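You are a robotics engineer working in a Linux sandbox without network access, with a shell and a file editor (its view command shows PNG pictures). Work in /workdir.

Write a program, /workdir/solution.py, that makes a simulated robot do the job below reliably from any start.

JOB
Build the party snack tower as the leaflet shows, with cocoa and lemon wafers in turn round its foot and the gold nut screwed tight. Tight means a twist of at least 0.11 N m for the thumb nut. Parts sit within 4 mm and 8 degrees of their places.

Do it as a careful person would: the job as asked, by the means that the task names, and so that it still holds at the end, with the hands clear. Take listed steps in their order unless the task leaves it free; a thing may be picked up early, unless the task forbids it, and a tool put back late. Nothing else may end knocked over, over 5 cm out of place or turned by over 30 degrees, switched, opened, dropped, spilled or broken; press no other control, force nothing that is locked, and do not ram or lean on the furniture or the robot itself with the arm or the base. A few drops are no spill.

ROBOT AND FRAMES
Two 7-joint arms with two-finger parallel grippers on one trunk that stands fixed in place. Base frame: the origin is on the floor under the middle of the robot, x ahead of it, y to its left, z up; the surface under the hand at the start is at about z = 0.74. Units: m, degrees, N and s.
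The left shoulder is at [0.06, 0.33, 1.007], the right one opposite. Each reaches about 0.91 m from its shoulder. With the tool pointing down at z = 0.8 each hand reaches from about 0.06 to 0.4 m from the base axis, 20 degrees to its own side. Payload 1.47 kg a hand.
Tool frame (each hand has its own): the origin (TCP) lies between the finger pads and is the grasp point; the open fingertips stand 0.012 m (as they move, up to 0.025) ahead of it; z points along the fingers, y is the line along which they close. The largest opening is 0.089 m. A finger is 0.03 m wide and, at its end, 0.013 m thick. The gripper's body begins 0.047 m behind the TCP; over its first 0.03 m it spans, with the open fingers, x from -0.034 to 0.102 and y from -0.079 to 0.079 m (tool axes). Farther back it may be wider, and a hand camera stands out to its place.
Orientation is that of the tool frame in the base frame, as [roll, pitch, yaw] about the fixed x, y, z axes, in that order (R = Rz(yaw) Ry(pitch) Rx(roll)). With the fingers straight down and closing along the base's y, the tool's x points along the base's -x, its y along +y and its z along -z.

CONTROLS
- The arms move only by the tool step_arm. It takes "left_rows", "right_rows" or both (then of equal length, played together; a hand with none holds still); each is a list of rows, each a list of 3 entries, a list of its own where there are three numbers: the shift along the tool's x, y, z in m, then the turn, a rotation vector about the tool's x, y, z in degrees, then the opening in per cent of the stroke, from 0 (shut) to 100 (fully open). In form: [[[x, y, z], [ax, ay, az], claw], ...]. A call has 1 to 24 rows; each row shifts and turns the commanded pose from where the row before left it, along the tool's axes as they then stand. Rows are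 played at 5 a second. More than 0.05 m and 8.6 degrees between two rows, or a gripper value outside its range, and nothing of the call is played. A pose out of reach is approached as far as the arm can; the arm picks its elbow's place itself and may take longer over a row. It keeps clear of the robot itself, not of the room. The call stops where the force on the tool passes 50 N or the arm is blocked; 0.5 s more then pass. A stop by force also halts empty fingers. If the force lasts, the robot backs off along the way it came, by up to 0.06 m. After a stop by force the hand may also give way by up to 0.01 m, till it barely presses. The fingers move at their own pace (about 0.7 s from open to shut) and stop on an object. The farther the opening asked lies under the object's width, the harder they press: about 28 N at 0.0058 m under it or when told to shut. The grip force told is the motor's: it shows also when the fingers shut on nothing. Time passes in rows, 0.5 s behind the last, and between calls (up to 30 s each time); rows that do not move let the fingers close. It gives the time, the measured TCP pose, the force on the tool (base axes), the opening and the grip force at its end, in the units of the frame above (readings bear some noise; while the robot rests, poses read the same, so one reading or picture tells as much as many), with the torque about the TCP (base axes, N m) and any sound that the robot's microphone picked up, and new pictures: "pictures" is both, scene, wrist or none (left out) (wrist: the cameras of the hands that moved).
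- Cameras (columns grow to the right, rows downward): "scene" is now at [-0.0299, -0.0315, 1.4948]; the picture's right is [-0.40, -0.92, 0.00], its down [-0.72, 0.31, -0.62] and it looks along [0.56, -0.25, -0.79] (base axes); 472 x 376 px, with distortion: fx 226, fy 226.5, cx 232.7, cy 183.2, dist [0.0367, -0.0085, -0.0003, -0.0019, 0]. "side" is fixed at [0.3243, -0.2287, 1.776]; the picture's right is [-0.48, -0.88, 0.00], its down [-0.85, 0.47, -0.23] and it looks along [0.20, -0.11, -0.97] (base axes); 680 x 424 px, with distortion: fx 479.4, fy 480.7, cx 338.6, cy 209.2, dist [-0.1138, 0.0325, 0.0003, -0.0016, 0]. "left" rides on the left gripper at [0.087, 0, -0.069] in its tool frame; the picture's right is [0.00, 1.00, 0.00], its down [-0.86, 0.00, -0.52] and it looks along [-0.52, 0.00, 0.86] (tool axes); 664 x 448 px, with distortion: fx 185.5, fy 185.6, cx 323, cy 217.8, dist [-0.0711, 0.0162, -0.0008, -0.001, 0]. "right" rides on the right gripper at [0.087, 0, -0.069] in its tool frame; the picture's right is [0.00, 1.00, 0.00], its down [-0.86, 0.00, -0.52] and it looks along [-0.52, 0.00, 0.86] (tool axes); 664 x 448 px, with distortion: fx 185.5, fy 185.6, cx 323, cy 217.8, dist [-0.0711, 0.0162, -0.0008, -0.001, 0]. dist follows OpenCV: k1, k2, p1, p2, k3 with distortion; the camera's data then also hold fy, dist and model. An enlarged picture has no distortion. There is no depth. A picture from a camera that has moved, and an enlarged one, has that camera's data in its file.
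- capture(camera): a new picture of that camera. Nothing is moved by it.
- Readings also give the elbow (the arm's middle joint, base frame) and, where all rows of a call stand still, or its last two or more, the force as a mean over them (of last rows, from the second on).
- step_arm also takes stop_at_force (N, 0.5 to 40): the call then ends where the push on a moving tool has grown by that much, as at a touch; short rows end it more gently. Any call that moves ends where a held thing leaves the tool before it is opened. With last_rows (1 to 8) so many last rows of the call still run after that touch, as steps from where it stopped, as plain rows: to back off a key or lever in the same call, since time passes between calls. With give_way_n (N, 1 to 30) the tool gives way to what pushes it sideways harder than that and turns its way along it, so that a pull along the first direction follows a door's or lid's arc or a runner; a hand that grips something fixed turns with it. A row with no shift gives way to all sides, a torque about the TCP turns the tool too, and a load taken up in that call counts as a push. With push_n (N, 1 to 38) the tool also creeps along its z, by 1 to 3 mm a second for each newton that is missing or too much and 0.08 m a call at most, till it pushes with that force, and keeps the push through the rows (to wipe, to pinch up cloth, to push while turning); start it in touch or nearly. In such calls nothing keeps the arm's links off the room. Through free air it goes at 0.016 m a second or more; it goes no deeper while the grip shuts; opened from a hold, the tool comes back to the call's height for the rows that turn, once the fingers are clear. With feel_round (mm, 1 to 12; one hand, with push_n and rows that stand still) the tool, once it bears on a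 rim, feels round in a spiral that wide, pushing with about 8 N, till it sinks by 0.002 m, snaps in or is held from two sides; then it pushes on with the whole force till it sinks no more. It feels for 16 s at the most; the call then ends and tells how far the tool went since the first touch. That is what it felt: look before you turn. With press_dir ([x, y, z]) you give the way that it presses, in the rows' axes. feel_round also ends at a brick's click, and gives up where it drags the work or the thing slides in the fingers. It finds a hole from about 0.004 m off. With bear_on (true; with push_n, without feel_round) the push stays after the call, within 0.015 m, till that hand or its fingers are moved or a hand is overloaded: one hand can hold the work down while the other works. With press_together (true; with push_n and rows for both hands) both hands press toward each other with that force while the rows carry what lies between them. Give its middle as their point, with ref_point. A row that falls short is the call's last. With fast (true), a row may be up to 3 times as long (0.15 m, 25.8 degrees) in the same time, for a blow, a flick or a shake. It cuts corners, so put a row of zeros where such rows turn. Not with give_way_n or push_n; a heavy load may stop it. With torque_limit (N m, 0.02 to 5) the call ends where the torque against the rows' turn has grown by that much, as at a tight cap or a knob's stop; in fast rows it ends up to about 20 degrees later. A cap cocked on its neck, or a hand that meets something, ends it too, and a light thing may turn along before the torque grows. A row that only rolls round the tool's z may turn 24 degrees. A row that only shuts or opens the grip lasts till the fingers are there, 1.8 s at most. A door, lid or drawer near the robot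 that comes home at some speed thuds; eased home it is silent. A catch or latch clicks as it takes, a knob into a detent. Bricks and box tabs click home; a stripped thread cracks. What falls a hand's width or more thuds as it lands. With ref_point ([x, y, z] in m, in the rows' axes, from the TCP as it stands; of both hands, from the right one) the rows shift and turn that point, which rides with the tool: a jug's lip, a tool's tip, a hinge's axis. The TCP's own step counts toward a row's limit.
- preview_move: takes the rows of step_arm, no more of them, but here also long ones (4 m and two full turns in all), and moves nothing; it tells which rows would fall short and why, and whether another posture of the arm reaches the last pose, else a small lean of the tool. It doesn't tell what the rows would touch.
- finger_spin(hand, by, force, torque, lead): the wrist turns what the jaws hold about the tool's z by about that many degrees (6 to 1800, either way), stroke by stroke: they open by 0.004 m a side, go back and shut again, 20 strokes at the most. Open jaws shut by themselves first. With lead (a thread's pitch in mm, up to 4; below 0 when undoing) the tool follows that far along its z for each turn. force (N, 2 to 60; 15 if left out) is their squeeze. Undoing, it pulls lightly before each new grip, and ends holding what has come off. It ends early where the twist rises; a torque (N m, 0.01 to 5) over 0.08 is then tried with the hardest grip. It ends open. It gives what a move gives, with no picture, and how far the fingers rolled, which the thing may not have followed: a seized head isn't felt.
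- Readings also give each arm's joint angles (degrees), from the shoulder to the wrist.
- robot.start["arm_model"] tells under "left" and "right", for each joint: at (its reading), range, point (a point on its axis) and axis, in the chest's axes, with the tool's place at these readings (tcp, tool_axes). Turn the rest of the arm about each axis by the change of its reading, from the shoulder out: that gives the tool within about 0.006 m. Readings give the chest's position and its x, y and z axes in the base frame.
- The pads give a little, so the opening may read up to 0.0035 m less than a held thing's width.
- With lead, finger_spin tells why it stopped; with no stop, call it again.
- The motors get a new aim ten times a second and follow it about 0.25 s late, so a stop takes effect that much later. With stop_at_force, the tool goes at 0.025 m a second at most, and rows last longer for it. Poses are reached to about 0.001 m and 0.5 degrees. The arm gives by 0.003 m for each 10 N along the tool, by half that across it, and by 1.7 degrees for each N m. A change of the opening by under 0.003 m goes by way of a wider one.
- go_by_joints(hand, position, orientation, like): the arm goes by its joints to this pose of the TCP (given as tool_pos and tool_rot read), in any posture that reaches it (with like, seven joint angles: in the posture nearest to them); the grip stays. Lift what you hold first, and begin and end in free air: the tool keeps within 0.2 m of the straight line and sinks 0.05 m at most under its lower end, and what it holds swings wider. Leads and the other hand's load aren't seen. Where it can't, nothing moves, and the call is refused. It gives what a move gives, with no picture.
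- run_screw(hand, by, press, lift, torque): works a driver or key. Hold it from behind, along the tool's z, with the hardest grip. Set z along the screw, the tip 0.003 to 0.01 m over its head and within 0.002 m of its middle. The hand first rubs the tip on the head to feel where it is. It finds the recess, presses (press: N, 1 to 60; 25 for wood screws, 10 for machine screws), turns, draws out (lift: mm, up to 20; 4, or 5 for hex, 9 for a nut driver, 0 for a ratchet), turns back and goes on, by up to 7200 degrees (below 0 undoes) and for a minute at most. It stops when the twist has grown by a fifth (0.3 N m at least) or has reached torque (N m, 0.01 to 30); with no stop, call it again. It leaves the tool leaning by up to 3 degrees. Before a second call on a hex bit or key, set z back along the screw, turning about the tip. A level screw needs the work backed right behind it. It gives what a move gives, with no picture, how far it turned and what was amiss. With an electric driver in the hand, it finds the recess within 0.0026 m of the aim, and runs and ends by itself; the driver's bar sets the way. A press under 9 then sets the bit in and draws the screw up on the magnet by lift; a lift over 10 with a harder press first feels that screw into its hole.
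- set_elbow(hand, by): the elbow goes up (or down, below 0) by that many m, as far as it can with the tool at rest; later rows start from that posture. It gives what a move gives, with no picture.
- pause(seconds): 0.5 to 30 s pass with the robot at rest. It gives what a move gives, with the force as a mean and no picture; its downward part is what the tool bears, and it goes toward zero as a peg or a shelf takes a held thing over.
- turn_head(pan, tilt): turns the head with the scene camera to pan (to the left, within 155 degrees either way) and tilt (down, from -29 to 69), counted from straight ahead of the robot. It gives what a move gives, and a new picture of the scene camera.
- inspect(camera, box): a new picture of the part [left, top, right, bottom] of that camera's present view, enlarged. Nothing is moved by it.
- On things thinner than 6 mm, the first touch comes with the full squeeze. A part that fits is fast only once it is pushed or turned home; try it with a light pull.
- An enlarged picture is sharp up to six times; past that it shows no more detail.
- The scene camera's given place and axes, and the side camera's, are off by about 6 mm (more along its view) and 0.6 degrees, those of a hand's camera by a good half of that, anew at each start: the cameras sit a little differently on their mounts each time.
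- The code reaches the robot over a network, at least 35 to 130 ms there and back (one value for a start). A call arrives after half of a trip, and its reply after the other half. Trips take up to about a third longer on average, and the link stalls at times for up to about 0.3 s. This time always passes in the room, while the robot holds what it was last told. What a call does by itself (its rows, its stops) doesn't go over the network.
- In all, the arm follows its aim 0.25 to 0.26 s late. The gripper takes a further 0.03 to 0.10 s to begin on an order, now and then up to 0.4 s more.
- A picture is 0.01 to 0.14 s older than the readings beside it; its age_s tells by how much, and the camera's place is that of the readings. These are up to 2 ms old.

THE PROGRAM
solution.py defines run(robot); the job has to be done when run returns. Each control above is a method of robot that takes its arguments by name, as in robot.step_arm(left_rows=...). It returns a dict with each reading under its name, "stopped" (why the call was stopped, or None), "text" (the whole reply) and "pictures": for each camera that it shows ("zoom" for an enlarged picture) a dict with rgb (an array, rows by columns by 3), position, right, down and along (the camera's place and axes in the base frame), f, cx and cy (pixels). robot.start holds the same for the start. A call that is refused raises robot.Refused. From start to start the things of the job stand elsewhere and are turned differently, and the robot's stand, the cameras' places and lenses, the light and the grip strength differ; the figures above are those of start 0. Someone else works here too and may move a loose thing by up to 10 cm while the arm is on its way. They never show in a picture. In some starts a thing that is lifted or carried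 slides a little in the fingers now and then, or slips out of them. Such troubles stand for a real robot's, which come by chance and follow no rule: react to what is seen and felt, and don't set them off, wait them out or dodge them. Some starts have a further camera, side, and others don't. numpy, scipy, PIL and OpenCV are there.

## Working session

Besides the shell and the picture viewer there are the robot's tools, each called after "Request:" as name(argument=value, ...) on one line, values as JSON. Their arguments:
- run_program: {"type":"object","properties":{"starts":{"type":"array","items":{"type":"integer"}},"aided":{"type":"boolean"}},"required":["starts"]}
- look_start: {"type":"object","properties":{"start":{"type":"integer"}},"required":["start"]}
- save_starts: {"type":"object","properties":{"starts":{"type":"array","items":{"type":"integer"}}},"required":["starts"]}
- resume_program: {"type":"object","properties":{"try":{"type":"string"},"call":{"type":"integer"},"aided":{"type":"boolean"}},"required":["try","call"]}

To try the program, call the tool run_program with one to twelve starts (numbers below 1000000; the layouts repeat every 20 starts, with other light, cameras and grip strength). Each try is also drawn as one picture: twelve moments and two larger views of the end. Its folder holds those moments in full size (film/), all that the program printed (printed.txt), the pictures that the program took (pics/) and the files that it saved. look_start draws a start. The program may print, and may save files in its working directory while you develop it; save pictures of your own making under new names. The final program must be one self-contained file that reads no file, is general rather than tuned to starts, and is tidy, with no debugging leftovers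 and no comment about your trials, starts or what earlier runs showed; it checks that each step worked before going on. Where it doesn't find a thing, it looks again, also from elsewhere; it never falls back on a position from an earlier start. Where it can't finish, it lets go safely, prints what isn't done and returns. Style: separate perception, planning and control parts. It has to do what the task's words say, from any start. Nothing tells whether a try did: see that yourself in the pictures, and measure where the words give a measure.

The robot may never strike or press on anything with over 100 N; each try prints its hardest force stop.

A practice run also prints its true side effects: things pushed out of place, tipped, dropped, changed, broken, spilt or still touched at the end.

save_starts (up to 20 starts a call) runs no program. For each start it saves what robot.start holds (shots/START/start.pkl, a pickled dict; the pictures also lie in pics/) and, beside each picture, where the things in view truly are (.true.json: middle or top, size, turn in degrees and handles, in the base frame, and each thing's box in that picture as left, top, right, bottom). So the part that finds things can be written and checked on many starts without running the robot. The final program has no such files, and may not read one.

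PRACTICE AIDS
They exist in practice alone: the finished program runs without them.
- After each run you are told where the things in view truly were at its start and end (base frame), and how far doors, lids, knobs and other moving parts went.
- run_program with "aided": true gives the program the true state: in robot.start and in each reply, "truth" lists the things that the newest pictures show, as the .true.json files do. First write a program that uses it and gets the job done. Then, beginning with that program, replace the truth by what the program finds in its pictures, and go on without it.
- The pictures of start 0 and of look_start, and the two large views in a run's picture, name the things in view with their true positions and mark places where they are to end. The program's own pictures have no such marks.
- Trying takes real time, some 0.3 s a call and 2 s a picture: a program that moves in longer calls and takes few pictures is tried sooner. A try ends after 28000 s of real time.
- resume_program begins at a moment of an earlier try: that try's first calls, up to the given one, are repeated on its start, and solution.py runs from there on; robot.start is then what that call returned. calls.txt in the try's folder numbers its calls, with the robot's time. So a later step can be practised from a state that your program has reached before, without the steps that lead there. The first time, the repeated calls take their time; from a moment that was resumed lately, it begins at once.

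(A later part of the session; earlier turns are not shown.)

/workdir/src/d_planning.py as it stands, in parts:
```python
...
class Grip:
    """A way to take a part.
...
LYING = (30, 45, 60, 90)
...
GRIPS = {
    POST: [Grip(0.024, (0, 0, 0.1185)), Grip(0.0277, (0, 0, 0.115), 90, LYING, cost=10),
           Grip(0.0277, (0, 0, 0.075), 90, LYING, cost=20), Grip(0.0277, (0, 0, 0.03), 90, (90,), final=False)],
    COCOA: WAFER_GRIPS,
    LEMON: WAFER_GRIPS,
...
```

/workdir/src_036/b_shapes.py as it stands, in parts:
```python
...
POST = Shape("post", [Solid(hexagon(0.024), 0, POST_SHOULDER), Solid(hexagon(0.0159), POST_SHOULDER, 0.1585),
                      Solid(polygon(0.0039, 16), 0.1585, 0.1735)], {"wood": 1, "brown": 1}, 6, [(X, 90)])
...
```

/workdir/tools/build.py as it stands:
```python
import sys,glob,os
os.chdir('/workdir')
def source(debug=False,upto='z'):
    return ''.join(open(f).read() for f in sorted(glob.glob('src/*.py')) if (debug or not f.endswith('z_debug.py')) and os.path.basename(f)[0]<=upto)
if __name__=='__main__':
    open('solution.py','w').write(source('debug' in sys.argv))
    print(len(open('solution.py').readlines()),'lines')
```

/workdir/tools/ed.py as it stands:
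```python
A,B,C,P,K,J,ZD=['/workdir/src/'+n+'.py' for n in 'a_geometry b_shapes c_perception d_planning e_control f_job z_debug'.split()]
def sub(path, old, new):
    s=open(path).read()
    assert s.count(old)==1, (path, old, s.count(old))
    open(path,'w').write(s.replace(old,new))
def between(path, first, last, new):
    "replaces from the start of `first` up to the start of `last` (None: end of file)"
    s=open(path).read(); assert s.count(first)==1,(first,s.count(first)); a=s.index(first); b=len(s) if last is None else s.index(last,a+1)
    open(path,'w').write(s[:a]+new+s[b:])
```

```bash
cd /workdir; grep -n "def follow_load" -A22 src/c_perception.py; grep -n "class Tower" -A95 src/c_perception.py; grep -n "def follow_tower" -A14 src/c_perception.py
```

```text
718:def follow_load(load, view, others):
719-    """Fits a part in the fingers to the view; it may have slid down, or less likely aside or round, since last seen."""
720-    tool, fits = view.hand.pose, []
721-    pads = pose_of(carry(tool, 0.018 * Z[None])[0], np.c_[np.cross(tool[:3, 1], Z), tool[:3, 1], Z])
722-    changes = [(drop, 0, SUNK, 0.92 if drop else 1) for drop in np.arange(0, 0.025, 0.003)]
723-    changes += [(0, 0, SHIFTED, 0.85)]
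724-    changes += [(drop, swing, SWUNG, 0.6) for drop in (0, 0.007) for swing in (0, -12, 12, -26, 26)]
725-    count = max(len(edge_matches(Part(load.shape, tool @ load.pose), [view], others)), 20)
726-    for drop, swing, spread, belief in changes:
727-        part = Part(load.shape, raised(pads @ turn(Y, swing) @ inverse(pads) @ tool @ load.pose, -drop))
728-        for share in (1, 0.3) if load.shape in WOBBLES else (0,):
729-            align([part], [view], others, np.maximum(spread, share * WOBBLES.get(load.shape, 0)), pads)
730-        matches = edge_matches(part, [view], others)
731-        score = matches.sum() / max(len(matches), count)
732-        doubt = np.abs(part.pose - tool @ load.pose)[:3, 3] @ [3.0, 3.0, 1.2]
733-        fits.append((belief * (score - GONE) - doubt, score, part))
734-    _, score, part = best_of(fits)
735-    if score > SURE:
736-        load.pose = inverse(tool) @ part.pose
737-    view.load = [Part(load.shape, tool @ load.pose)]
738-    return score
497:class Tower:
498-    """The base and the slots filled so far. The post has play in its socket, and all that it bears leans with it."""
499-
500-    def __init__(self, pose):
501-        self.pose, self.lean, self.filled = pose, np.eye(4), []
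502-
503-    def place_of(self, slot):
504-        return self.pose @ (self.lean if slot.on_post else np.eye(4)) @ slot.pose
505-
506-    def group(self, on_post):
507-        parts = [Part(slot.shape, self.place_of(slot)) for slot in self.filled if slot.on_post == on_post]
508-        return parts if on_post else [Part(BASE, self.pose)] + parts
509-
510-    @property
511-    def parts(self):
512-        return self.group(False) + self.group(True)
513-
514-    @property
515-    def top(self):
516-        return max(part.span[1] for part in self.parts)
517-
518-    def bears(self, part):
519-        """Whether some of a loose part lies over the base's deck."""
520-        return BASE.contains(carry(inverse(self.pose) @ part.pose, part.shape.cloud) * [1, 1, 0] + 0.03 * Z).any()
521-
522-    def follow(self, views, others):
523-        """Fits the tower to the views from where it was last seen; tells how well they show it."""
524-        foot, crown = self.group(False), self.group(True)
525-        align(foot + crown, views, others, UNDER_TOWER, self.pose)
526-        self.pose = foot[0].pose
527-        if crown:
528-            align(crown, views, others + foot, ON_POST, crown[0].pose)
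529-            self.lean = inverse(self.pose) @ crown[0].pose @ inverse(self.filled[0].pose)
530-        return self.agreement(views, others)
531-
532-    def agreement(self, views, others):
533-        parts = self.parts
534-        matches = np.concatenate([evidence(part, views, parts + others) for part in parts])
535-        return matches.sum() / max(len(matches), 60)
536-
537-    def search(self, views, chart, table, others):
538-        """Finds the tower anywhere on the chart; tells whether it did."""
539-        before = self.pose
540-        for ring in pink_rings(views, chart, table):
541-            near, fits = closest_views(views, ring[:3, 3], 3), []
542-            for yaw in range(-24, 25, 12):
543-                self.pose = ring @ turn(Z, heading(before) + yaw)
544-                fits.append((self.follow(near, others), self.pose))
545-            found = best_of(fits)[1]
546-            fits = []
547-            for spin in BASE.spins() if self.filled else [np.eye(4)]:
548-                self.pose, self.lean = found @ spin, np.eye(4)
549-                fits.append((self.agreement(near, others) + 0.01 * np.trace(spin), self.pose))
550-            self.pose = best_of(fits)[1]
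551-            if self.follow(near, others) > SURE:
552-                return True
553-        self.pose, self.lean = before, np.eye(4)
554-        return False
555-
556-
557-class Scene:
558-    """What is known of the table: the tower, the loose parts, the bare wood and what stands behind it all."""
559-
560-    def __init__(self):
561-        self.chart, self.table = Chart((0.05, -1.0), (1.1, 0.4), 0.003), 0.74
562-        self.tower, self.loose, self.first_views = Tower(np.eye(4)), [], []
563-        self.bare, self.backdrop = np.zeros(self.chart.size, bool), np.full(self.chart.size, POST.height, np.float32)
564-
565-    @property
566-    def field(self):
567-        """The cells between the table's front edge and the backdrop."""
568-        return (self.backdrop < 0.04) & np.logical_or.accumulate(self.bare.sum(1) > 15)[:, None]
569-
570-    def parts(self, but=None):
571-        return self.tower.parts + [part for part in self.loose if part is not but]
572-
573-    def having(self, shape):
574-        return [part for part in self.loose if part.shape is shape]
575-
576-    def follow_tower(self, views):
577-        self.tower.pose[2, 3] = self.table
578-        return (self.tower.follow(views, self.loose) > SURE
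579-                or self.tower.search(views, self.chart, self.table, self.loose))
580-
581-    def follow(self, part, views):
582-        """Fits a loose part to the views from where it was last seen; tells how well they show it, if they can."""
583-        near, others = closest_views(views, part.middle), self.parts(but=part)
584-        trial = Part(part.shape, part.pose)
585-        turnable = part.shape.symmetry < ROUND or 20 < tilt(part.pose) < 160
586-        align([trial], near, others, 0.5 * ON_TABLE * [1, 1, 1, 1, 1, turnable])
587-        score = agreement(trial, near, others)
588-        if score is not None:
589-            score, trial = polish((score, trial), near, others)
590-            if score > FOUND:
591-                part.pose = trial.pose
592-        return score
576:    def follow_tower(self, views):
577-        self.tower.pose[2, 3] = self.table
578-        return (self.tower.follow(views, self.loose) > SURE
579-                or self.tower.search(views, self.chart, self.table, self.loose))
580-
581-    def follow(self, part, views):
582-        """Fits a loose part to the views from where it was last seen; tells how well they show it, if they can."""
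583-        near, others = closest_views(views, part.middle), self.parts(but=part)
584-        trial = Part(part.shape, part.pose)
585-        turnable = part.shape.symmetry < ROUND or 20 < tilt(part.pose) < 160
586-        align([trial], near, others, 0.5 * ON_TABLE * [1, 1, 1, 1, 1, turnable])
587-        score = agreement(trial, near, others)
588-        if score is not None:
589-            score, trial = polish((score, trial), near, others)
590-            if score > FOUND:
```

```bash
cd /workdir/tools; export OMP_NUM_THREADS=1; cat t63.py; nproc; (for s in 1 2 3; do python3 t63.py $s 60 pos > /tmp/mc_a$s.txt 2>&1 & done; wait); tail -n 4 /tmp/mc_a*.txt
```

```text
from off2 import *
# t63.py SEED SECONDS [names]: random fallen poses in real scenes; follows the planner's choices to the end
rng=np.random.default_rng(int(sys.argv[1])); end=time.time()+float(sys.argv[2]); names=sys.argv[3:]
runs=[os.path.basename(r) for r in glob.glob('/workdir/runs/035_start*') if not r.endswith('76')]
pool=[s for s in (POST,COCOA,LEMON,ROLL,ROLL,NUT,STAR,LARGE_COLLAR,SMALL_COLLAR,TIER) if not names or s.name[:3] in names]
B={}
while time.time()<end:
    run=rng.choice(runs); shape=pool[rng.integers(len(pool))]
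    if run not in B:
        b=Builder(FakeRobot(run)); B[run]=(b,[pickle.load(open(f,'rb')) for f in sorted(glob.glob(f'/workdir/runs/{run}/s/*.pkl'))])
        restore(b,B[run][1][0]); b.scene.map_footprints()
        for d in B[run][1]: d['bare']=np.packbits(b.scene.bare)
    b,states=B[run]; c=[d for d in states if d['load'] and d['load'][0]==shape.name]
    d=c[rng.integers(len(c))]; restore(b,d); s=b.scene; origin=b.arm.load.origin; b.arm.load=None
    slots=[x for x in b.open_slots() if x.shape is shape]
    k=rng.integers(len(shape.rests)) if rng.uniform()<0.2 or len(shape.rests)==1 else rng.integers(1,len(shape.rests))
    if k==0: continue
    rest=shape.rests[k]
    if shape in (COCOA,LEMON,ROLL) and k and rng.uniform()<0.5: rest=rest@shape.flip
    sp=shape.spins(); rest=rest@sp[rng.integers(len(sp))]
    xy=origin[:2,3]+rng.uniform(0,1)*(s.tower.pose[:2,3]-origin[:2,3])+rng.normal(0,0.07,2)
    part=Part(shape,shift(*xy,s.table)@turn(Z,rng.uniform(0,360))@rest)
    pts=carry(part.pose,shape.cloud)
    if not s.field[s.chart.index(pts)].all() or any(o.shape.contains(carry(inverse(o.pose),pts[::3]),0.0005).any() for o in s.parts()) or s.tower.bears(part): continue
    s.loose.append(part); first=pp(part.pose); path=[]; t=time.process_time()
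    for _ in range(8):
        if b.planner.direct([part],slots): path.append('OK'); break
        ch=b.planner.indirect([part])
        if ch:
            s.forget([part]); load=ch[2]
            part=Part(shape,b.planner.lay_by(load,slots)); s.loose.append(part); path.append('lay%d'%round(tilt(part.pose)))
        elif (ch:=b.planner.clearing(part)):
            s.forget([ch[0]]); s.loose.append(Part(ch[0].shape,b.planner.lay_by(ch[2],[x for x in b.open_slots() if x.shape is ch[0].shape]))); path.append('clear:%s%d'%(ch[0].shape.name[:3],tilt(s.loose[-1].pose)))
        else:
            try: tool,way=b.planner.raking(part)
            except Mishap: path.append('NOWAY'); break
            part.pose=shift(*way*0.8)@part.pose; path.append('rake')
    print(shape.name[:5],k,' '.join(path),'' if path[-1]=='OK' else 'FAIL %s %d %s r%.0f'%(run,d['n'],first,1000*np.linalg.norm(xy-s.tower.pose[:2,3])),flush=True)
    if path[-1]!='OK': pickle.dump((run,d['n'],shape.name,shift(*xy,s.table)@inverse(shift(*xy,s.table))@part.pose),open('/tmp/fail_%s_%d.pkl'%(shape.name[:3],rng.integers(1e6)),'wb'))
1
==> /tmp/mc_a1.txt <==
post 1 OK 
post 1 lay90 OK 
post 1 OK 
post 1 rake lay90 OK 

==> /tmp/mc_a2.txt <==
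post 1 OK 
post 1 clear:coc0 OK 
post 1 OK 
post 1 clear:min0 OK 

==> /tmp/mc_a3.txt <==
post 1 clear:min0 OK 
post 1 clear:coc0 OK 
post 1 OK 
post 1 clear:upp0 clear:min0 lay90 OK 
```

```bash
cd /workdir/tools; export OMP_NUM_THREADS=1; sed -i "s/s.loose.append(Part(ch\[0\].shape,b.planner.lay_by(ch\[2\],\[x for x in b.open_slots() if x.shape is ch\[0\].shape\])));/& b.planner.laid.append(s.loose[-1].pose);/; s/s.loose.append(part); first=pp/b.planner.laid=[]; &/" t63.py; cat /tmp/mc_a*.txt | sort | uniq -c | sort -rn; cp -r ../src ../src_036b; cat > /tmp/e.py <<'E'
from ed import *
sub(P,'''    POST: [Grip(0.024, (0, 0, 0.1185)), Grip(0.0277, (0, 0, 0.115), 90, LYING, cost=10),
           Grip(0.0277, (0, 0, 0.075), 90, LYING, cost=20), Grip(0.0277, (0, 0, 0.03), 90, (90,), final=False)],
''','''    POST: [Grip(0.024, (0, 0, 0.1185)), Grip(0.0277, (0, 0, 0.115), 90, LYING, final=False),
           Grip(0.0277, (0, 0, 0.075), 90, LYING, final=False, cost=10),
           Grip(0.0277, (0, 0, 0.03), 90, (90,), final=False)],
''')
E
PYTHONPATH=. python3 /tmp/e.py; python3 t63.py 1 120 pos > /tmp/mc_b1.txt 2>&1; echo; sort /tmp/mc_b1.txt | uniq -c | sort -rn
```

```text
     16 post 1 lay90 OK 
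     16 post 1 OK 
      4 post 1 rake lay90 OK 
      3 post 1 clear:coc0 lay90 OK 
      3 post 1 clear:coc0 OK 
      2 post 1 clear:upp0 lay90 OK 
      2 post 1 clear:upp0 OK 
      2 post 1 clear:min0 OK 
      1 post 1 rake rake rake rake lay90 OK 
      1 post 1 rake rake lay90 OK 
      1 post 1 clear:upp0 clear:min0 lay90 OK 
      1 post 1 clear:nut0 lay90 OK 
      1 post 1 clear:min0 clear:upp0 lay90 OK 
      1 post 1 clear:lem0 OK 
      1 post 1 NOWAY FAIL 035_start74 53 (290.7 -223.5 750.8 y74.5 t90.0) r104

      9 post 1 lay0 OK 
      8 post 1 lay90 lay0 OK 
      4 post 1 clear:upp0 lay90 lay0 OK 
      3 post 1 rake lay90 lay0 OK 
      3 post 1 clear:upp0 lay0 OK 
      2 post 1 clear:coc0 lay90 lay0 OK 
      1 post 1 rake rake rake rake lay90 lay0 OK 
      1 post 1 rake rake lay90 lay0 OK 
      1 post 1 clear:lem0 clear:min0 lay90 lay0 OK 
```

```bash
cd /workdir/tools; export OMP_NUM_THREADS=1; python3 t63.py 5 100 coc lem min nut sta > /tmp/mc_c1.txt 2>&1; sort /tmp/mc_c1.txt | uniq -c | sort -rn | cut -c1-150; cd ..; python3 tools/build.py; awk 'length>120' solution.py; python3 -m pyflakes solution.py 2>&1 | head; python3 -c "import solution"; grep -c "open(\|pickle\|json" solution.py; cp solution.py dev/solution_037.py; rm -rf src_037; cp -r src src_037
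```

```text
      8 mint  1 OK 
      5 star 1 OK 
      4 nut 2 lay90 lay0 OK 
      4 mint  1 lay90 OK 
      3 star 2 OK 
      1 star 3 rake lay75 OK 
      1 star 3 lay75 OK 
      1 star 1 lay90 OK 
      1 nut 1 rake lay90 lay0 OK 
      1 nut 1 lay90 lay0 OK 
      1 nut 1 lay0 OK 
      1 nut 1 clear:min0 lay90 lay0 OK 
      1 nut 1 clear:min0 lay0 OK 
      1 mint  1 clear:min0 lay90 OK 
      1 lemon 1 OK 
      1 cocoa 2 rake lay90 lay0 OK 
      1 cocoa 2 lay90 lay0 OK 
      1 cocoa 2 clear:min0 clear:lem0 lay0 OK 
      1 cocoa 1 lay90 OK 
      1 cocoa 1 OK 
2067 lines
python3.13: No module named pyflakes
0
```

Request:
run_program(starts=[100,101,102,103,104,105,106,107,108,109,110,111])

```text
start 100: the program ran to its end; ended at 1061 s after 543 calls; force stops 0; side effects: none; picture: runs/037_start100/film.png
truly, at the start (base frame, m): tower base middle [0.504, -0.238, 0.757], turned -87.0 degrees; six-sided post middle [0.69, -0.485, 0.831], turned -90.0 degrees; cocoa wafer middle [0.5, -0.391, 0.786], turned 31.0 degrees; lemon wafer middle [0.447, -0.553, 0.786], turned -171.0 degrees; cocoa wafer middle [0.477, -0.48, 0.786], turned -154.0 degrees; lemon wafer middle [0.403, -0.641, 0.786], turned -68.0 degrees; cocoa wafer middle [0.605, -0.469, 0.786], turned -10.0 degrees; lemon wafer middle [0.732, -0.522, 0.786], turned -75.0 degrees; upper tier middle [0.674, -0.372, 0.753], turned -90.0 degrees; mint roll middle [0.389, -0.589, 0.775], turned 173.0 degrees; mint roll middle [0.728, -0.183, 0.775], turned -74.0 degrees; mint roll middle [0.678, -0.257, 0.775], turned 145.0 degrees; mint roll middle [0.485, -0.623, 0.775], turned -52.0 degrees; mint roll middle [0.693, -0.619, 0.775], turned -68.0 degrees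; mint roll middle [0.51, -0.528, 0.775], turned -37.0 degrees; large gold collar middle [0.479, -0.045, 0.757], turned -82.0 degrees
truly, at the end (base frame, m): tower base middle [0.502, -0.237, 0.757], turned -88.0 degrees; six-sided post middle [0.503, -0.237, 0.838], turned -28.0 degrees; cocoa wafer middle [0.448, -0.24, 0.798], turned -88.0 degrees; lemon wafer middle [0.474, -0.192, 0.798], turned -148.0 degrees; cocoa wafer middle [0.527, -0.189, 0.798], turned 152.0 degrees; lemon wafer middle [0.477, -0.286, 0.798], turned -28.0 degrees; cocoa wafer middle [0.531, -0.284, 0.798], turned 32.0 degrees; lemon wafer middle [0.557, -0.236, 0.798], turned 92.0 degrees; upper tier middle [0.502, -0.237, 0.9], turned 152.0 degrees; mint roll middle [0.525, -0.273, 0.927], turned -93.0 degrees; mint roll middle [0.545, -0.236, 0.927], turned 35.0 degrees; mint roll middle [0.48, -0.202, 0.927], turned 57.0 degrees; mint roll middle [0.522, -0.2, 0.927], turned 160.0 degrees; mint roll middle [0.483, -0.275, 0.927], turned -78.0 degrees; mint roll middle [0.461, -0.239, 0.927], turned 146.0 degrees; large gold collar middle [0.502, -0.238, 0.769], turned 158.0 degrees
The tower is built and its nut is tight.

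start 101: the program ran to its end; ended at 1111 s after 544 calls; force stops 0; side effects: none; picture: runs/037_start101/film.png
truly, at the start (base frame, m): tower base middle [0.374, -0.204, 0.757], turned -89.0 degrees; six-sided post middle [0.59, -0.435, 0.831], turned -90.0 degrees; cocoa wafer middle [0.377, -0.472, 0.786], turned -156.0 degrees; lemon wafer middle [0.455, -0.519, 0.786], turned -26.0 degrees; cocoa wafer middle [0.334, -0.348, 0.786], turned 123.0 degrees; lemon wafer middle [0.452, -0.346, 0.786], turned 113.0 degrees; cocoa wafer middle [0.34, -0.577, 0.786], turned -33.0 degrees; lemon wafer middle [0.502, -0.425, 0.786], turned 124.0 degrees; upper tier middle [0.584, -0.243, 0.753], turned -90.0 degrees; mint roll middle [0.354, -0.402, 0.775], turned 174.0 degrees; mint roll middle [0.3, -0.418, 0.775], turned -144.0 degrees; mint roll middle [0.541, -0.489, 0.775], turned 68.0 degrees; mint roll middle [0.401, -0.406, 0.775], turned -67.0 degrees; mint roll middle [0.567, -0.635, 0.775], turned 9.0 degrees; mint roll middle [0.497, -0.369, 0.775], turned 66.0 degrees; large gold collar middle [0.359, 0.011, 0.757], turned 64.0 degrees
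truly, at the end (base frame, m): tower base middle [0.373, -0.203, 0.757], turned -89.0 degrees; six-sided post middle [0.373, -0.203, 0.838], turned -29.0 degrees; cocoa wafer middle [0.4, -0.155, 0.798], turned 151.0 degrees; lemon wafer middle [0.345, -0.156, 0.798], turned 32.0 degrees; cocoa wafer middle [0.319, -0.203, 0.798], turned -89.0 degrees; lemon wafer middle [0.347, -0.25, 0.798], turned 151.0 degrees; cocoa wafer middle [0.401, -0.25, 0.798], turned 31.0 degrees; lemon wafer middle [0.428, -0.201, 0.798], turned -89.0 degrees; upper tier middle [0.373, -0.203, 0.9], turned 30.0 degrees; mint roll middle [0.331, -0.204, 0.927], turned -62.0 degrees; mint roll middle [0.395, -0.239, 0.927], turned 123.0 degrees; mint roll middle [0.415, -0.203, 0.927], turned -126.0 degrees; mint roll middle [0.352, -0.167, 0.927], turned 55.0 degrees; mint roll middle [0.394, -0.167, 0.927], turned 100.0 degrees; mint roll middle [0.352, -0.239, 0.927], turned -85.0 degrees; large gold collar middle [0.372, -0.201, 0.769], turned -60.0 degrees
The tower is built and its nut is tight.

start 102: the program ran to its end; ended at 1166 s after 567 calls; force stops 0; side effects: none; picture: runs/037_start102/film.png
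truly, at the start (base frame, m): tower base middle [0.445, -0.145, 0.757], turned -90.0 degrees; six-sided post middle [0.64, -0.385, 0.831], turned -90.0 degrees; cocoa wafer middle [0.322, -0.062, 0.786], turned -83.0 degrees; lemon wafer middle [0.589, -0.093, 0.786], turned 141.0 degrees; cocoa wafer middle [0.532, -0.547, 0.786], turned -62.0 degrees; lemon wafer middle [0.376, -0.547, 0.786], turned 78.0 degrees; cocoa wafer middle [0.537, -0.484, 0.786], turned -92.0 degrees; lemon wafer middle [0.462, -0.529, 0.786], turned 119.0 degrees; upper tier middle [0.538, -0.315, 0.753], turned -87.0 degrees; mint roll middle [0.383, -0.264, 0.775], turned -4.0 degrees; mint roll middle [0.669, -0.178, 0.775], turned -52.0 degrees; mint roll middle [0.421, -0.325, 0.775], turned 163.0 degrees; mint roll middle [0.402, -0.432, 0.775], turned -34.0 degrees; mint roll middle [0.601, -0.444, 0.775], turned -20.0 degrees; mint roll middle [0.406, -0.384, 0.775], turned 39.0 degrees; large gold collar middle [0.411, 0.071, 0.757], turned -90.0 degrees
truly, at the end (base frame, m): tower base middle [0.444, -0.145, 0.757], turned -90.0 degrees; six-sided post middle [0.444, -0.145, 0.838], turned -91.0 degrees; cocoa wafer middle [0.39, -0.144, 0.798], turned -91.0 degrees; lemon wafer middle [0.499, -0.145, 0.798], turned 90.0 degrees; cocoa wafer middle [0.471, -0.098, 0.798], turned 150.0 degrees; lemon wafer middle [0.417, -0.098, 0.798], turned -150.0 degrees; cocoa wafer middle [0.471, -0.192, 0.798], turned 30.0 degrees; lemon wafer middle [0.417, -0.192, 0.798], turned 150.0 degrees; upper tier middle [0.444, -0.144, 0.9], turned -151.0 degrees; mint roll middle [0.486, -0.144, 0.927], turned 115.0 degrees; mint roll middle [0.464, -0.181, 0.927], turned -174.0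 degrees; mint roll middle [0.424, -0.108, 0.927], turned -77.0 degrees; mint roll middle [0.402, -0.143, 0.927], turned 56.0 degrees; mint roll middle [0.423, -0.18, 0.927], turned -141.0 degrees; mint roll middle [0.465, -0.109, 0.927], turned 71.0 degrees; large gold collar middle [0.444, -0.144, 0.769], turned -65.0 degrees
Mishap: the lemon wafer has slipped out of the fingers.
The tower is built and its nut is tight.

start 103: the program ran to its end; ended at 1123 s after 541 calls; force stops 0; side effects: none; picture: runs/037_start103/film.png
truly, at the start (base frame, m): tower base middle [0.367, -0.209, 0.757], turned 4.0 degrees; six-sided post middle [0.59, -0.385, 0.831], turned -90.0 degrees; cocoa wafer middle [0.367, -0.558, 0.786], turned 149.0 degrees; lemon wafer middle [0.545, -0.117, 0.786], turned 40.0 degrees; cocoa wafer middle [0.482, -0.409, 0.786], turned 55.0 degrees; lemon wafer middle [0.717, -0.451, 0.786], turned 1.0 degrees; cocoa wafer middle [0.295, -0.529, 0.786], turned -69.0 degrees; lemon wafer middle [0.415, -0.4, 0.786], turned -65.0 degrees; upper tier middle [0.585, -0.255, 0.753], turned -90.0 degrees; mint roll middle [0.545, -0.052, 0.775], turned 129.0 degrees; mint roll middle [0.663, -0.434, 0.775], turned 42.0 degrees; mint roll middle [0.432, -0.334, 0.775], turned -168.0 degrees; mint roll middle [0.445, -0.489, 0.775], turned -55.0 degrees; mint roll middle [0.299, -0.394, 0.775], turned -123.0 degrees; mint roll middle [0.343, -0.346, 0.775], turned 45.0 degrees; large gold collar middle [0.366, 0.05, 0.757], turned -84.0 degrees
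truly, at the end (base frame, m): tower base middle [0.365, -0.209, 0.757], turned 3.0 degrees; six-sided post middle [0.365, -0.209, 0.838], turned 63.0 degrees; cocoa wafer middle [0.32, -0.24, 0.798], turned 123.0 degrees; lemon wafer middle [0.367, -0.262, 0.798], turned -177.0 degrees; cocoa wafer middle [0.413, -0.234, 0.798], turned -117.0 degrees; lemon wafer middle [0.317, -0.184, 0.798], turned 63.0 degrees; cocoa wafer middle [0.362, -0.156, 0.798], turned -177.0 degrees; lemon wafer middle [0.411, -0.179, 0.798], turned 123.0 degrees; upper tier middle [0.365, -0.208, 0.9], turned 63.0 degrees; mint roll middle [0.363, -0.167, 0.927], turned 41.0 degrees; mint roll middle [0.368, -0.249, 0.927], turned -75.0 degrees; mint roll middle [0.327, -0.19, 0.927], turned 75.0 degrees; mint roll middle [0.402, -0.227, 0.927], turned -81.0 degrees; mint roll middle [0.401, -0.185, 0.927], turned 35.0 degrees; mint roll middle [0.331, -0.232, 0.927], turned -102.0 degrees; large gold collar middle [0.365, -0.209, 0.769], turned -24.0 degrees
The tower is built and its nut is tight.

start 104: the program ran to its end; ended at 1177 s after 565 calls; force stops 0; side effects: none; picture: runs/037_start104/film.png
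truly, at the start (base frame, m): tower base middle [0.395, -0.195, 0.757], turned -90.0 degrees; six-sided post middle [0.59, -0.435, 0.831], turned -90.0 degrees; cocoa wafer middle [0.543, -0.463, 0.786], turned 48.0 degrees; lemon wafer middle [0.373, -0.528, 0.786], turned 152.0 degrees; cocoa wafer middle [0.402, -0.614, 0.786], turned 37.0 degrees; lemon wafer middle [0.362, -0.428, 0.786], turned -100.0 degrees; cocoa wafer middle [0.682, -0.521, 0.786], turned 21.0 degrees; lemon wafer middle [0.424, -0.392, 0.786], turned 161.0 degrees; upper tier middle [0.57, -0.295, 0.753], turned -87.0 degrees; mint roll middle [0.441, -0.546, 0.775], turned 86.0 degrees; mint roll middle [0.287, -0.189, 0.775], turned 92.0 degrees; mint roll middle [0.376, -0.341, 0.775], turned 147.0 degrees; mint roll middle [0.522, -0.586, 0.775], turned 76.0 degrees; mint roll middle [0.411, -0.455, 0.775], turned -82.0 degrees; mint roll middle [0.467, -0.337, 0.775], turned 113.0 degrees; large gold collar middle [0.386, 0.024, 0.757], turned -92.0 degrees
truly, at the end (base frame, m): tower base middle [0.393, -0.196, 0.757], turned -90.0 degrees; six-sided post middle [0.393, -0.196, 0.838], turned 90.0 degrees; cocoa wafer middle [0.366, -0.243, 0.798], turned 150.0 degrees; lemon wafer middle [0.338, -0.196, 0.798], turned -89.0 degrees; cocoa wafer middle [0.366, -0.148, 0.798], turned 30.0 degrees; lemon wafer middle [0.42, -0.149, 0.798], turned -30.0 degrees; cocoa wafer middle [0.447, -0.196, 0.798], turned 90.0 degrees; lemon wafer middle [0.419, -0.243, 0.798], turned 30.0 degrees; upper tier middle [0.393, -0.196, 0.9], turned -31.0 degrees; mint roll middle [0.413, -0.232, 0.927], turned -5.0 degrees; mint roll middle [0.435, -0.196, 0.927], turned 88.0 degrees;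 mint roll middle [0.352, -0.196, 0.927], turned 116.0 degrees; mint roll middle [0.373, -0.159, 0.927], turned -15.0 degrees; mint roll middle [0.372, -0.232, 0.927], turned 171.0 degrees; mint roll middle [0.415, -0.16, 0.927], turned -36.0 degrees; large gold collar middle [0.392, -0.196, 0.769], turned -4.0 degrees
Mishap: the upper tier was not between the fingers.
The tower is built and its nut is tight.

start 105: the program ran to its end; ended at 1156 s after 587 calls; force stops 0; side effects: none; picture: runs/037_start105/film.png
truly, at the start (base frame, m): tower base middle [0.395, -0.145, 0.757], turned -90.0 degrees; six-sided post middle [0.59, -0.385, 0.831], turned -90.0 degrees; cocoa wafer middle [0.524, -0.383, 0.786], turned -80.0 degrees; lemon wafer middle [0.4, -0.387, 0.786], turned -165.0 degrees; cocoa wafer middle [0.401, -0.533, 0.786], turned -173.0 degrees; lemon wafer middle [0.438, -0.583, 0.786], turned -165.0 degrees; cocoa wafer middle [0.35, -0.49, 0.786], turned 75.0 degrees; lemon wafer middle [0.461, -0.409, 0.786], turned -172.0 degrees; upper tier middle [0.567, -0.246, 0.753], turned -96.0 degrees; mint roll middle [0.513, -0.498, 0.775], turned -108.0 degrees; mint roll middle [0.369, -0.267, 0.775], turned -65.0 degrees; mint roll middle [0.615, -0.14, 0.775], turned -19.0 degrees; mint roll middle [0.396, -0.337, 0.775], turned 150.0 degrees; mint roll middle [0.33, -0.398, 0.775], turned 34.0 degrees; mint roll middle [0.457, -0.341, 0.775], turned 58.0 degrees; large gold collar middle [0.372, 0.055, 0.757], turned 179.0 degrees
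truly, at the end (base frame, m): tower base middle [0.394, -0.144, 0.757], turned -90.0 degrees; six-sided post middle [0.394, -0.144, 0.838], turned -30.0 degrees; cocoa wafer middle [0.34, -0.143, 0.798], turned -90.0 degrees; lemon wafer middle [0.368, -0.097, 0.798], turned -150.0 degrees; cocoa wafer middle [0.42, -0.192, 0.798], turned 30.0 degrees; lemon wafer middle [0.366, -0.191, 0.798], turned 149.0 degrees; cocoa wafer middle [0.421, -0.099, 0.798], turned -30.0 degrees; lemon wafer middle [0.448, -0.145, 0.798], turned -90.0 degrees; upper tier middle [0.394, -0.144, 0.9], turned -30.0 degrees; mint roll middle [0.414, -0.107, 0.927], turned 162.0 degrees; mint roll middle [0.436, -0.144, 0.927], turned -4.0 degrees; mint roll middle [0.353, -0.144, 0.927], turned 101.0 degrees; mint roll middle [0.374, -0.107, 0.927], turned 31.0 degrees; mint roll middle [0.415, -0.18, 0.927], turned -87.0 degrees; mint roll middle [0.373, -0.181, 0.927], turned -93.0 degrees; large gold collar middle [0.393, -0.144, 0.769], turned -155.0 degrees
Mishap: things have been moved.
The tower is built and its nut is tight.

start 106: the program ran to its end; ended at 1227 s after 619 calls; force stops 0; side effects: none; picture: runs/037_start106/film.png
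truly, at the start (base frame, m): tower base middle [0.521, -0.245, 0.757], turned -86.0 degrees; six-sided post middle [0.74, -0.485, 0.831], turned -90.0 degrees; cocoa wafer middle [0.712, -0.621, 0.786], turned 175.0 degrees; lemon wafer middle [0.764, -0.251, 0.786], turned 176.0 degrees; cocoa wafer middle [0.457, -0.372, 0.786], turned -85.0 degrees; lemon wafer middle [0.526, -0.557, 0.786], turned 128.0 degrees; cocoa wafer middle [0.58, -0.455, 0.786], turned 143.0 degrees; lemon wafer middle [0.618, -0.543, 0.786], turned -50.0 degrees; upper tier middle [0.707, -0.389, 0.753], turned -91.0 degrees; mint roll middle [0.797, -0.565, 0.775], turned -74.0 degrees; mint roll middle [0.705, -0.558, 0.775], turned 171.0 degrees; mint roll middle [0.506, -0.382, 0.775], turned 34.0 degrees; mint roll middle [0.454, -0.468, 0.775], turned 139.0 degrees; mint roll middle [0.559, -0.629, 0.775], turned -161.0 degrees; mint roll middle [0.866, -0.596, 0.775], turned -94.0 degrees; large gold collar middle [0.541, -0.043, 0.757], turned -82.0 degrees
truly, at the end (base frame, m): tower base middle [0.519, -0.244, 0.757], turned -87.0 degrees; six-sided post middle [0.52, -0.244, 0.838], turned -27.0 degrees; cocoa wafer middle [0.55, -0.29, 0.798], turned 34.0 degrees; lemon wafer middle [0.495, -0.293, 0.798], turned 154.0 degrees; cocoa wafer middle [0.543, -0.197, 0.798], turned 153.0 degrees; lemon wafer middle [0.574, -0.241, 0.798], turned 93.0 degrees; cocoa wafer middle [0.465, -0.248, 0.798], turned 93.0 degrees; lemon wafer middle [0.489, -0.2, 0.798], turned 34.0 degrees; upper tier middle [0.519, -0.244, 0.9], turned 153.0 degrees; mint roll middle [0.561, -0.242, 0.927], turned -82.0 degrees; mint roll middle [0.496, -0.209, 0.927], turned -66.0 degrees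; mint roll middle [0.537, -0.207, 0.927], turned 52.0 degrees; mint roll middle [0.543, -0.279, 0.927], turned -113.0 degrees; mint roll middle [0.478, -0.247, 0.927], turned 172.0 degrees; mint roll middle [0.501, -0.282, 0.927], turned -6.0 degrees; large gold collar middle [0.519, -0.245, 0.769], turned -51.0 degrees
The tower is built and its nut is tight.

start 107: the program ran to its end; ended at 1134 s after 540 calls; force stops 0; side effects: none; picture: runs/037_start107/film.png
truly, at the start (base frame, m): tower base middle [0.395, -0.195, 0.757], turned -90.0 degrees; six-sided post middle [0.59, -0.435, 0.831], turned -90.0 degrees; cocoa wafer middle [0.449, -0.495, 0.786], turned 24.0 degrees; lemon wafer middle [0.484, -0.407, 0.786], turned 117.0 degrees; cocoa wafer middle [0.643, -0.524, 0.786], turned -104.0 degrees; lemon wafer middle [0.474, -0.323, 0.786], turned -8.0 degrees; cocoa wafer middle [0.338, -0.332, 0.786], turned 79.0 degrees; lemon wafer middle [0.374, -0.409, 0.786], turned -49.0 degrees; upper tier middle [0.584, -0.313, 0.753], turned -87.0 degrees; mint roll middle [0.611, -0.152, 0.775], turned 45.0 degrees; mint roll middle [0.534, -0.45, 0.775], turned 163.0 degrees; mint roll middle [0.274, -0.081, 0.775], turned -23.0 degrees; mint roll middle [0.493, -0.603, 0.775], turned 26.0 degrees; mint roll middle [0.504, -0.514, 0.775], turned 156.0 degrees; mint roll middle [0.439, -0.434, 0.775], turned 5.0 degrees; large gold collar middle [0.409, -0.004, 0.757], turned -90.0 degrees
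truly, at the end (base frame, m): tower base middle [0.394, -0.194, 0.757], turned -90.0 degrees; six-sided post middle [0.394, -0.195, 0.838], turned -30.0 degrees; cocoa wafer middle [0.421, -0.148, 0.798], turned -30.0 degrees; lemon wafer middle [0.367, -0.242, 0.798], turned 150.0 degrees; cocoa wafer middle [0.34, -0.194, 0.798], turned -90.0 degrees; lemon wafer middle [0.449, -0.195, 0.798], turned 90.0 degrees; cocoa wafer middle [0.421, -0.242, 0.798], turned -150.0 degrees; lemon wafer middle [0.367, -0.148, 0.798], turned -150.0 degrees; upper tier middle [0.395, -0.194, 0.9], turned 150.0 degrees; mint roll middle [0.373, -0.158, 0.927], turned -89.0 degrees; mint roll middle [0.352, -0.194, 0.927], turned -12.0 degrees; mint roll middle [0.373, -0.23, 0.927], turned 142.0 degrees; mint roll middle [0.416, -0.23, 0.927], turned 144.0 degrees; mint roll middle [0.436, -0.195, 0.927], turned -22.0 degrees; mint roll middle [0.415, -0.159, 0.927], turned -20.0 degrees; large gold collar middle [0.394, -0.194, 0.769], turned -64.0 degrees
The tower is built and its nut is tight.

start 108: the program ran to its end; ended at 1163 s after 593 calls; force stops 0; side effects: none; picture: runs/037_start108/film.png
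truly, at the start (base frame, m): tower base middle [0.358, -0.186, 0.757], turned -174.0 degrees; six-sided post middle [0.59, -0.435, 0.831], turned -90.0 degrees; cocoa wafer middle [0.334, -0.329, 0.786], turned 88.0 degrees; lemon wafer middle [0.404, -0.379, 0.786], turned 116.0 degrees; cocoa wafer middle [0.367, -0.455, 0.786], turned -136.0 degrees; lemon wafer middle [0.451, -0.613, 0.786], turned -118.0 degrees; cocoa wafer middle [0.46, -0.332, 0.786], turned 149.0 degrees; lemon wafer middle [0.539, -0.498, 0.786], turned 28.0 degrees; upper tier middle [0.586, -0.315, 0.753], turned -92.0 degrees; mint roll middle [0.641, -0.191, 0.775], turned -8.0 degrees; mint roll middle [0.441, -0.549, 0.775], turned 51.0 degrees; mint roll middle [0.311, -0.424, 0.775], turned 39.0 degrees; mint roll middle [0.484, -0.236, 0.775], turned -100.0 degrees; mint roll middle [0.449, -0.45, 0.775], turned -127.0 degrees; mint roll middle [0.56, -0.22, 0.775], turned -57.0 degrees; large gold collar middle [0.354, 0.007, 0.757], turned -88.0 degrees
truly, at the end (base frame, m): tower base middle [0.357, -0.186, 0.757], turned -174.0 degrees; six-sided post middle [0.357, -0.186, 0.838], turned -54.0 degrees; cocoa wafer middle [0.313, -0.218, 0.798], turned 126.0 degrees; lemon wafer middle [0.307, -0.164, 0.798], turned 67.0 degrees; cocoa wafer middle [0.406, -0.209, 0.798], turned 66.0 degrees; lemon wafer middle [0.362, -0.24, 0.798], turned -174.0 degrees; cocoa wafer middle [0.35, -0.132, 0.798], turned -174.0 degrees; lemon wafer middle [0.401, -0.154, 0.798], turned -54.0 degrees; upper tier middle [0.357, -0.186, 0.9], turned -114.0 degrees; mint roll middle [0.39, -0.161, 0.927], turned 139.0 degrees; mint roll middle [0.318, -0.169, 0.927], turned -2.0 degrees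; mint roll middle [0.362, -0.227, 0.927], turned 16.0 degrees; mint roll middle [0.352, -0.144, 0.927], turned -4.0 degrees; mint roll middle [0.395, -0.202, 0.927], turned 13.0 degrees; mint roll middle [0.323, -0.211, 0.927], turned -49.0 degrees; large gold collar middle [0.358, -0.186, 0.769], turned -25.0 degrees
The tower is built and its nut is tight.

start 109: the program ran to its end; ended at 1149 s after 559 calls; force stops 0; side effects: none; picture: runs/037_start109/film.png
truly, at the start (base frame, m): tower base middle [0.357, -0.133, 0.757], turned -94.0 degrees; six-sided post middle [0.54, -0.385, 0.831], turned -90.0 degrees; cocoa wafer middle [0.428, -0.342, 0.786], turned -176.0 degrees; lemon wafer middle [0.263, -0.537, 0.786], turned 106.0 degrees; cocoa wafer middle [0.432, -0.484, 0.786], turned -134.0 degrees; lemon wafer middle [0.282, -0.438, 0.786], turned -6.0 degrees; cocoa wafer middle [0.347, -0.279, 0.786], turned 122.0 degrees; lemon wafer middle [0.264, -0.366, 0.786], turned -51.0 degrees; upper tier middle [0.528, -0.22, 0.753], turned -89.0 degrees; mint roll middle [0.287, -0.292, 0.775], turned -157.0 degrees; mint roll middle [0.425, -0.287, 0.775], turned 68.0 degrees; mint roll middle [0.51, -0.528, 0.775], turned -133.0 degrees; mint roll middle [0.603, -0.435, 0.775], turned 37.0 degrees; mint roll middle [0.328, -0.395, 0.775], turned -163.0 degrees; mint roll middle [0.462, -0.393, 0.775], turned 23.0 degrees; large gold collar middle [0.344, 0.075, 0.757], turned -100.0 degrees
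truly, at the end (base frame, m): tower base middle [0.356, -0.133, 0.757], turned -94.0 degrees; six-sided post middle [0.356, -0.133, 0.838], turned 86.0 degrees; cocoa wafer middle [0.325, -0.178, 0.798], turned -34.0 degrees; lemon wafer middle [0.386, -0.088, 0.798], turned 146.0 degrees; cocoa wafer middle [0.332, -0.084, 0.798], turned -154.0 degrees; lemon wafer middle [0.38, -0.182, 0.798], turned 26.0 degrees; cocoa wafer middle [0.41, -0.137, 0.798], turned 87.0 degrees; lemon wafer middle [0.302, -0.13, 0.798], turned 87.0 degrees; upper tier middle [0.356, -0.134, 0.9], turned 147.0 degrees; mint roll middle [0.379, -0.099, 0.927], turned -113.0 degrees; mint roll middle [0.314, -0.131, 0.927], turned 20.0 degrees; mint roll middle [0.374, -0.171, 0.927], turned -51.0 degrees; mint roll middle [0.333, -0.168, 0.927], turned 107.0 degrees; mint roll middle [0.398, -0.135, 0.927], turned -123.0 degrees; mint roll middle [0.337, -0.096, 0.927], turned -56.0 degrees; large gold collar middle [0.356, -0.133, 0.769], turned -169.0 degrees
The tower is built and its nut is tight.

start 110: the program ran to its end; ended at 1196 s after 586 calls; force stops 0; side effects: none; picture: runs/037_start110/film.png
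truly, at the start (base frame, m): tower base middle [0.465, -0.148, 0.757], turned -95.0 degrees; six-sided post middle [0.64, -0.385, 0.831], turned -90.0 degrees; cocoa wafer middle [0.41, -0.513, 0.786], turned -51.0 degrees; lemon wafer middle [0.465, -0.563, 0.786], turned -1.0 degrees; cocoa wafer middle [0.479, -0.304, 0.786], turned -117.0 degrees; lemon wafer middle [0.479, -0.372, 0.786], turned -2.0 degrees; cocoa wafer middle [0.367, -0.407, 0.786], turned 2.0 degrees; lemon wafer middle [0.576, -0.48, 0.786], turned -33.0 degrees; upper tier middle [0.635, -0.255, 0.753], turned -90.0 degrees; mint roll middle [0.38, -0.349, 0.775], turned 31.0 degrees; mint roll middle [0.429, -0.444, 0.775], turned -178.0 degrees; mint roll middle [0.428, -0.277, 0.775], turned 125.0 degrees; mint roll middle [0.659, -0.148, 0.775], turned 131.0 degrees; mint roll middle [0.606, -0.154, 0.775], turned -27.0 degrees; mint roll middle [0.674, -0.551, 0.775], turned -75.0 degrees; large gold collar middle [0.416, 0.043, 0.757], turned 180.0 degrees
truly, at the end (base frame, m): tower base middle [0.464, -0.149, 0.757], turned -95.0 degrees; six-sided post middle [0.464, -0.149, 0.838], turned 25.0 degrees; cocoa wafer middle [0.434, -0.194, 0.798], turned -35.0 degrees; lemon wafer middle [0.495, -0.104, 0.798], turned 145.0 degrees; cocoa wafer middle [0.44, -0.1, 0.798], turned -154.0 degrees; lemon wafer middle [0.488, -0.198, 0.798], turned 25.0 degrees; cocoa wafer middle [0.518, -0.154, 0.798], turned -95.0 degrees; lemon wafer middle [0.41, -0.145, 0.798], turned 85.0 degrees; upper tier middle [0.464, -0.149, 0.9], turned -155.0 degrees; mint roll middle [0.488, -0.115, 0.927], turned 62.0 degrees; mint roll middle [0.481, -0.186, 0.927], turned 101.0 degrees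; mint roll middle [0.422, -0.145, 0.927], turned -103.0 degrees; mint roll middle [0.446, -0.111, 0.927], turned 18.0 degrees; mint roll middle [0.439, -0.183, 0.927], turned -126.0 degrees; mint roll middle [0.505, -0.153, 0.927], turned -83.0 degrees; large gold collar middle [0.464, -0.149, 0.769], turned 112.0 degrees
The tower is built and its nut is tight.

start 111: the program ran to its end; ended at 1232 s after 627 calls; force stops 0; side effects: none; picture: runs/037_start111/film.png
truly, at the start (base frame, m): tower base middle [0.513, -0.157, 0.757], turned -90.0 degrees; six-sided post middle [0.69, -0.385, 0.831], turned -90.0 degrees; cocoa wafer middle [0.478, -0.487, 0.786], turned -69.0 degrees; lemon wafer middle [0.529, -0.28, 0.786], turned -4.0 degrees; cocoa wafer middle [0.593, -0.381, 0.786], turned 9.0 degrees; lemon wafer middle [0.494, -0.326, 0.786], turned 149.0 degrees; cocoa wafer middle [0.421, -0.344, 0.786], turned -136.0 degrees; lemon wafer middle [0.486, -0.39, 0.786], turned 172.0 degrees; upper tier middle [0.678, -0.25, 0.753], turned 90.0 degrees; mint roll middle [0.622, -0.448, 0.775], turned 133.0 degrees; mint roll middle [0.41, -0.529, 0.775], turned -73.0 degrees; mint roll middle [0.65, -0.587, 0.775], turned -100.0 degrees; mint roll middle [0.722, -0.508, 0.775], turned 148.0 degrees; mint roll middle [0.585, -0.54, 0.775], turned 21.0 degrees; mint roll middle [0.539, -0.49, 0.775], turned 149.0 degrees; large gold collar middle [0.466, 0.058, 0.757], turned -92.0 degrees
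truly, at the end (base frame, m): tower base middle [0.511, -0.157, 0.757], turned -90.0 degrees; six-sided post middle [0.511, -0.157, 0.838], turned -30.0 degrees; cocoa wafer middle [0.539, -0.11, 0.798], turned 150.0 degrees; lemon wafer middle [0.566, -0.156, 0.798], turned -90.0 degrees; cocoa wafer middle [0.539, -0.204, 0.798], turned 30.0 degrees; lemon wafer middle [0.483, -0.204, 0.798], turned -31.0 degrees; cocoa wafer middle [0.458, -0.156, 0.798], turned -90.0 degrees; lemon wafer middle [0.484, -0.11, 0.798], turned 30.0 degrees; upper tier middle [0.511, -0.157, 0.9], turned -150.0 degrees; mint roll middle [0.469, -0.157, 0.927], turned -78.0 degrees; mint roll middle [0.532, -0.121, 0.927], turned -12.0 degrees; mint roll middle [0.489, -0.193, 0.927], turned -38.0 degrees; mint roll middle [0.553, -0.157, 0.927], turned -169.0 degrees; mint roll middle [0.532, -0.193, 0.927], turned -52.0 degrees; mint roll middle [0.49, -0.121, 0.927], turned 28.0 degrees; large gold collar middle [0.51, -0.157, 0.769], turned 144.0 degrees
Mishap: things have been moved.
Mishap: the lemon wafer has slipped out of the fingers.
The tower is built and its nut is tight.
```

```bash
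cd /workdir; cat tools/ends.py; ls runs/037_start100 runs/037_start100/film; ls runs/037_start100/pics | tail -8; export OMP_NUM_THREADS=1; python3 tools/ends.py $(cd runs; ls -d 037_*)
```

```text
import cv2, glob, sys, numpy as np
ims=[]
for r in sys.argv[1:]:
    f=sorted(glob.glob('runs/%s/pics/*zoom*.png'%r))
    for g in f[-4:-2]:
        im=cv2.resize(cv2.imread(g),(480,324),interpolation=cv2.INTER_AREA); cv2.putText(im,r,(5,20),0,0.6,(0,255,0),2); ims.append(im)
while len(ims)%4: ims.append(ims[0]*0)
cv2.imwrite('view/a.png',np.vstack([np.hstack(ims[i:i+4]) for i in range(0,len(ims),4)]))
runs/037_start100:
calls.txt
film
film.png
pics
printed.txt
solution.py

runs/037_start100/film:
00_0s.png
01_23s.png
02_93s.png
03_120s.png
04_174s.png
05_219s.png
06_311s.png
07_388s.png
08_569s.png
09_746s.png
10_968s.png
11_1061s.png
584_zoom.json
584_zoom.png
587_zoom.json
587_zoom.png
590_zoom.json
590_zoom.png
593_zoom.json
593_zoom.png
```

View /workdir/view/a.png

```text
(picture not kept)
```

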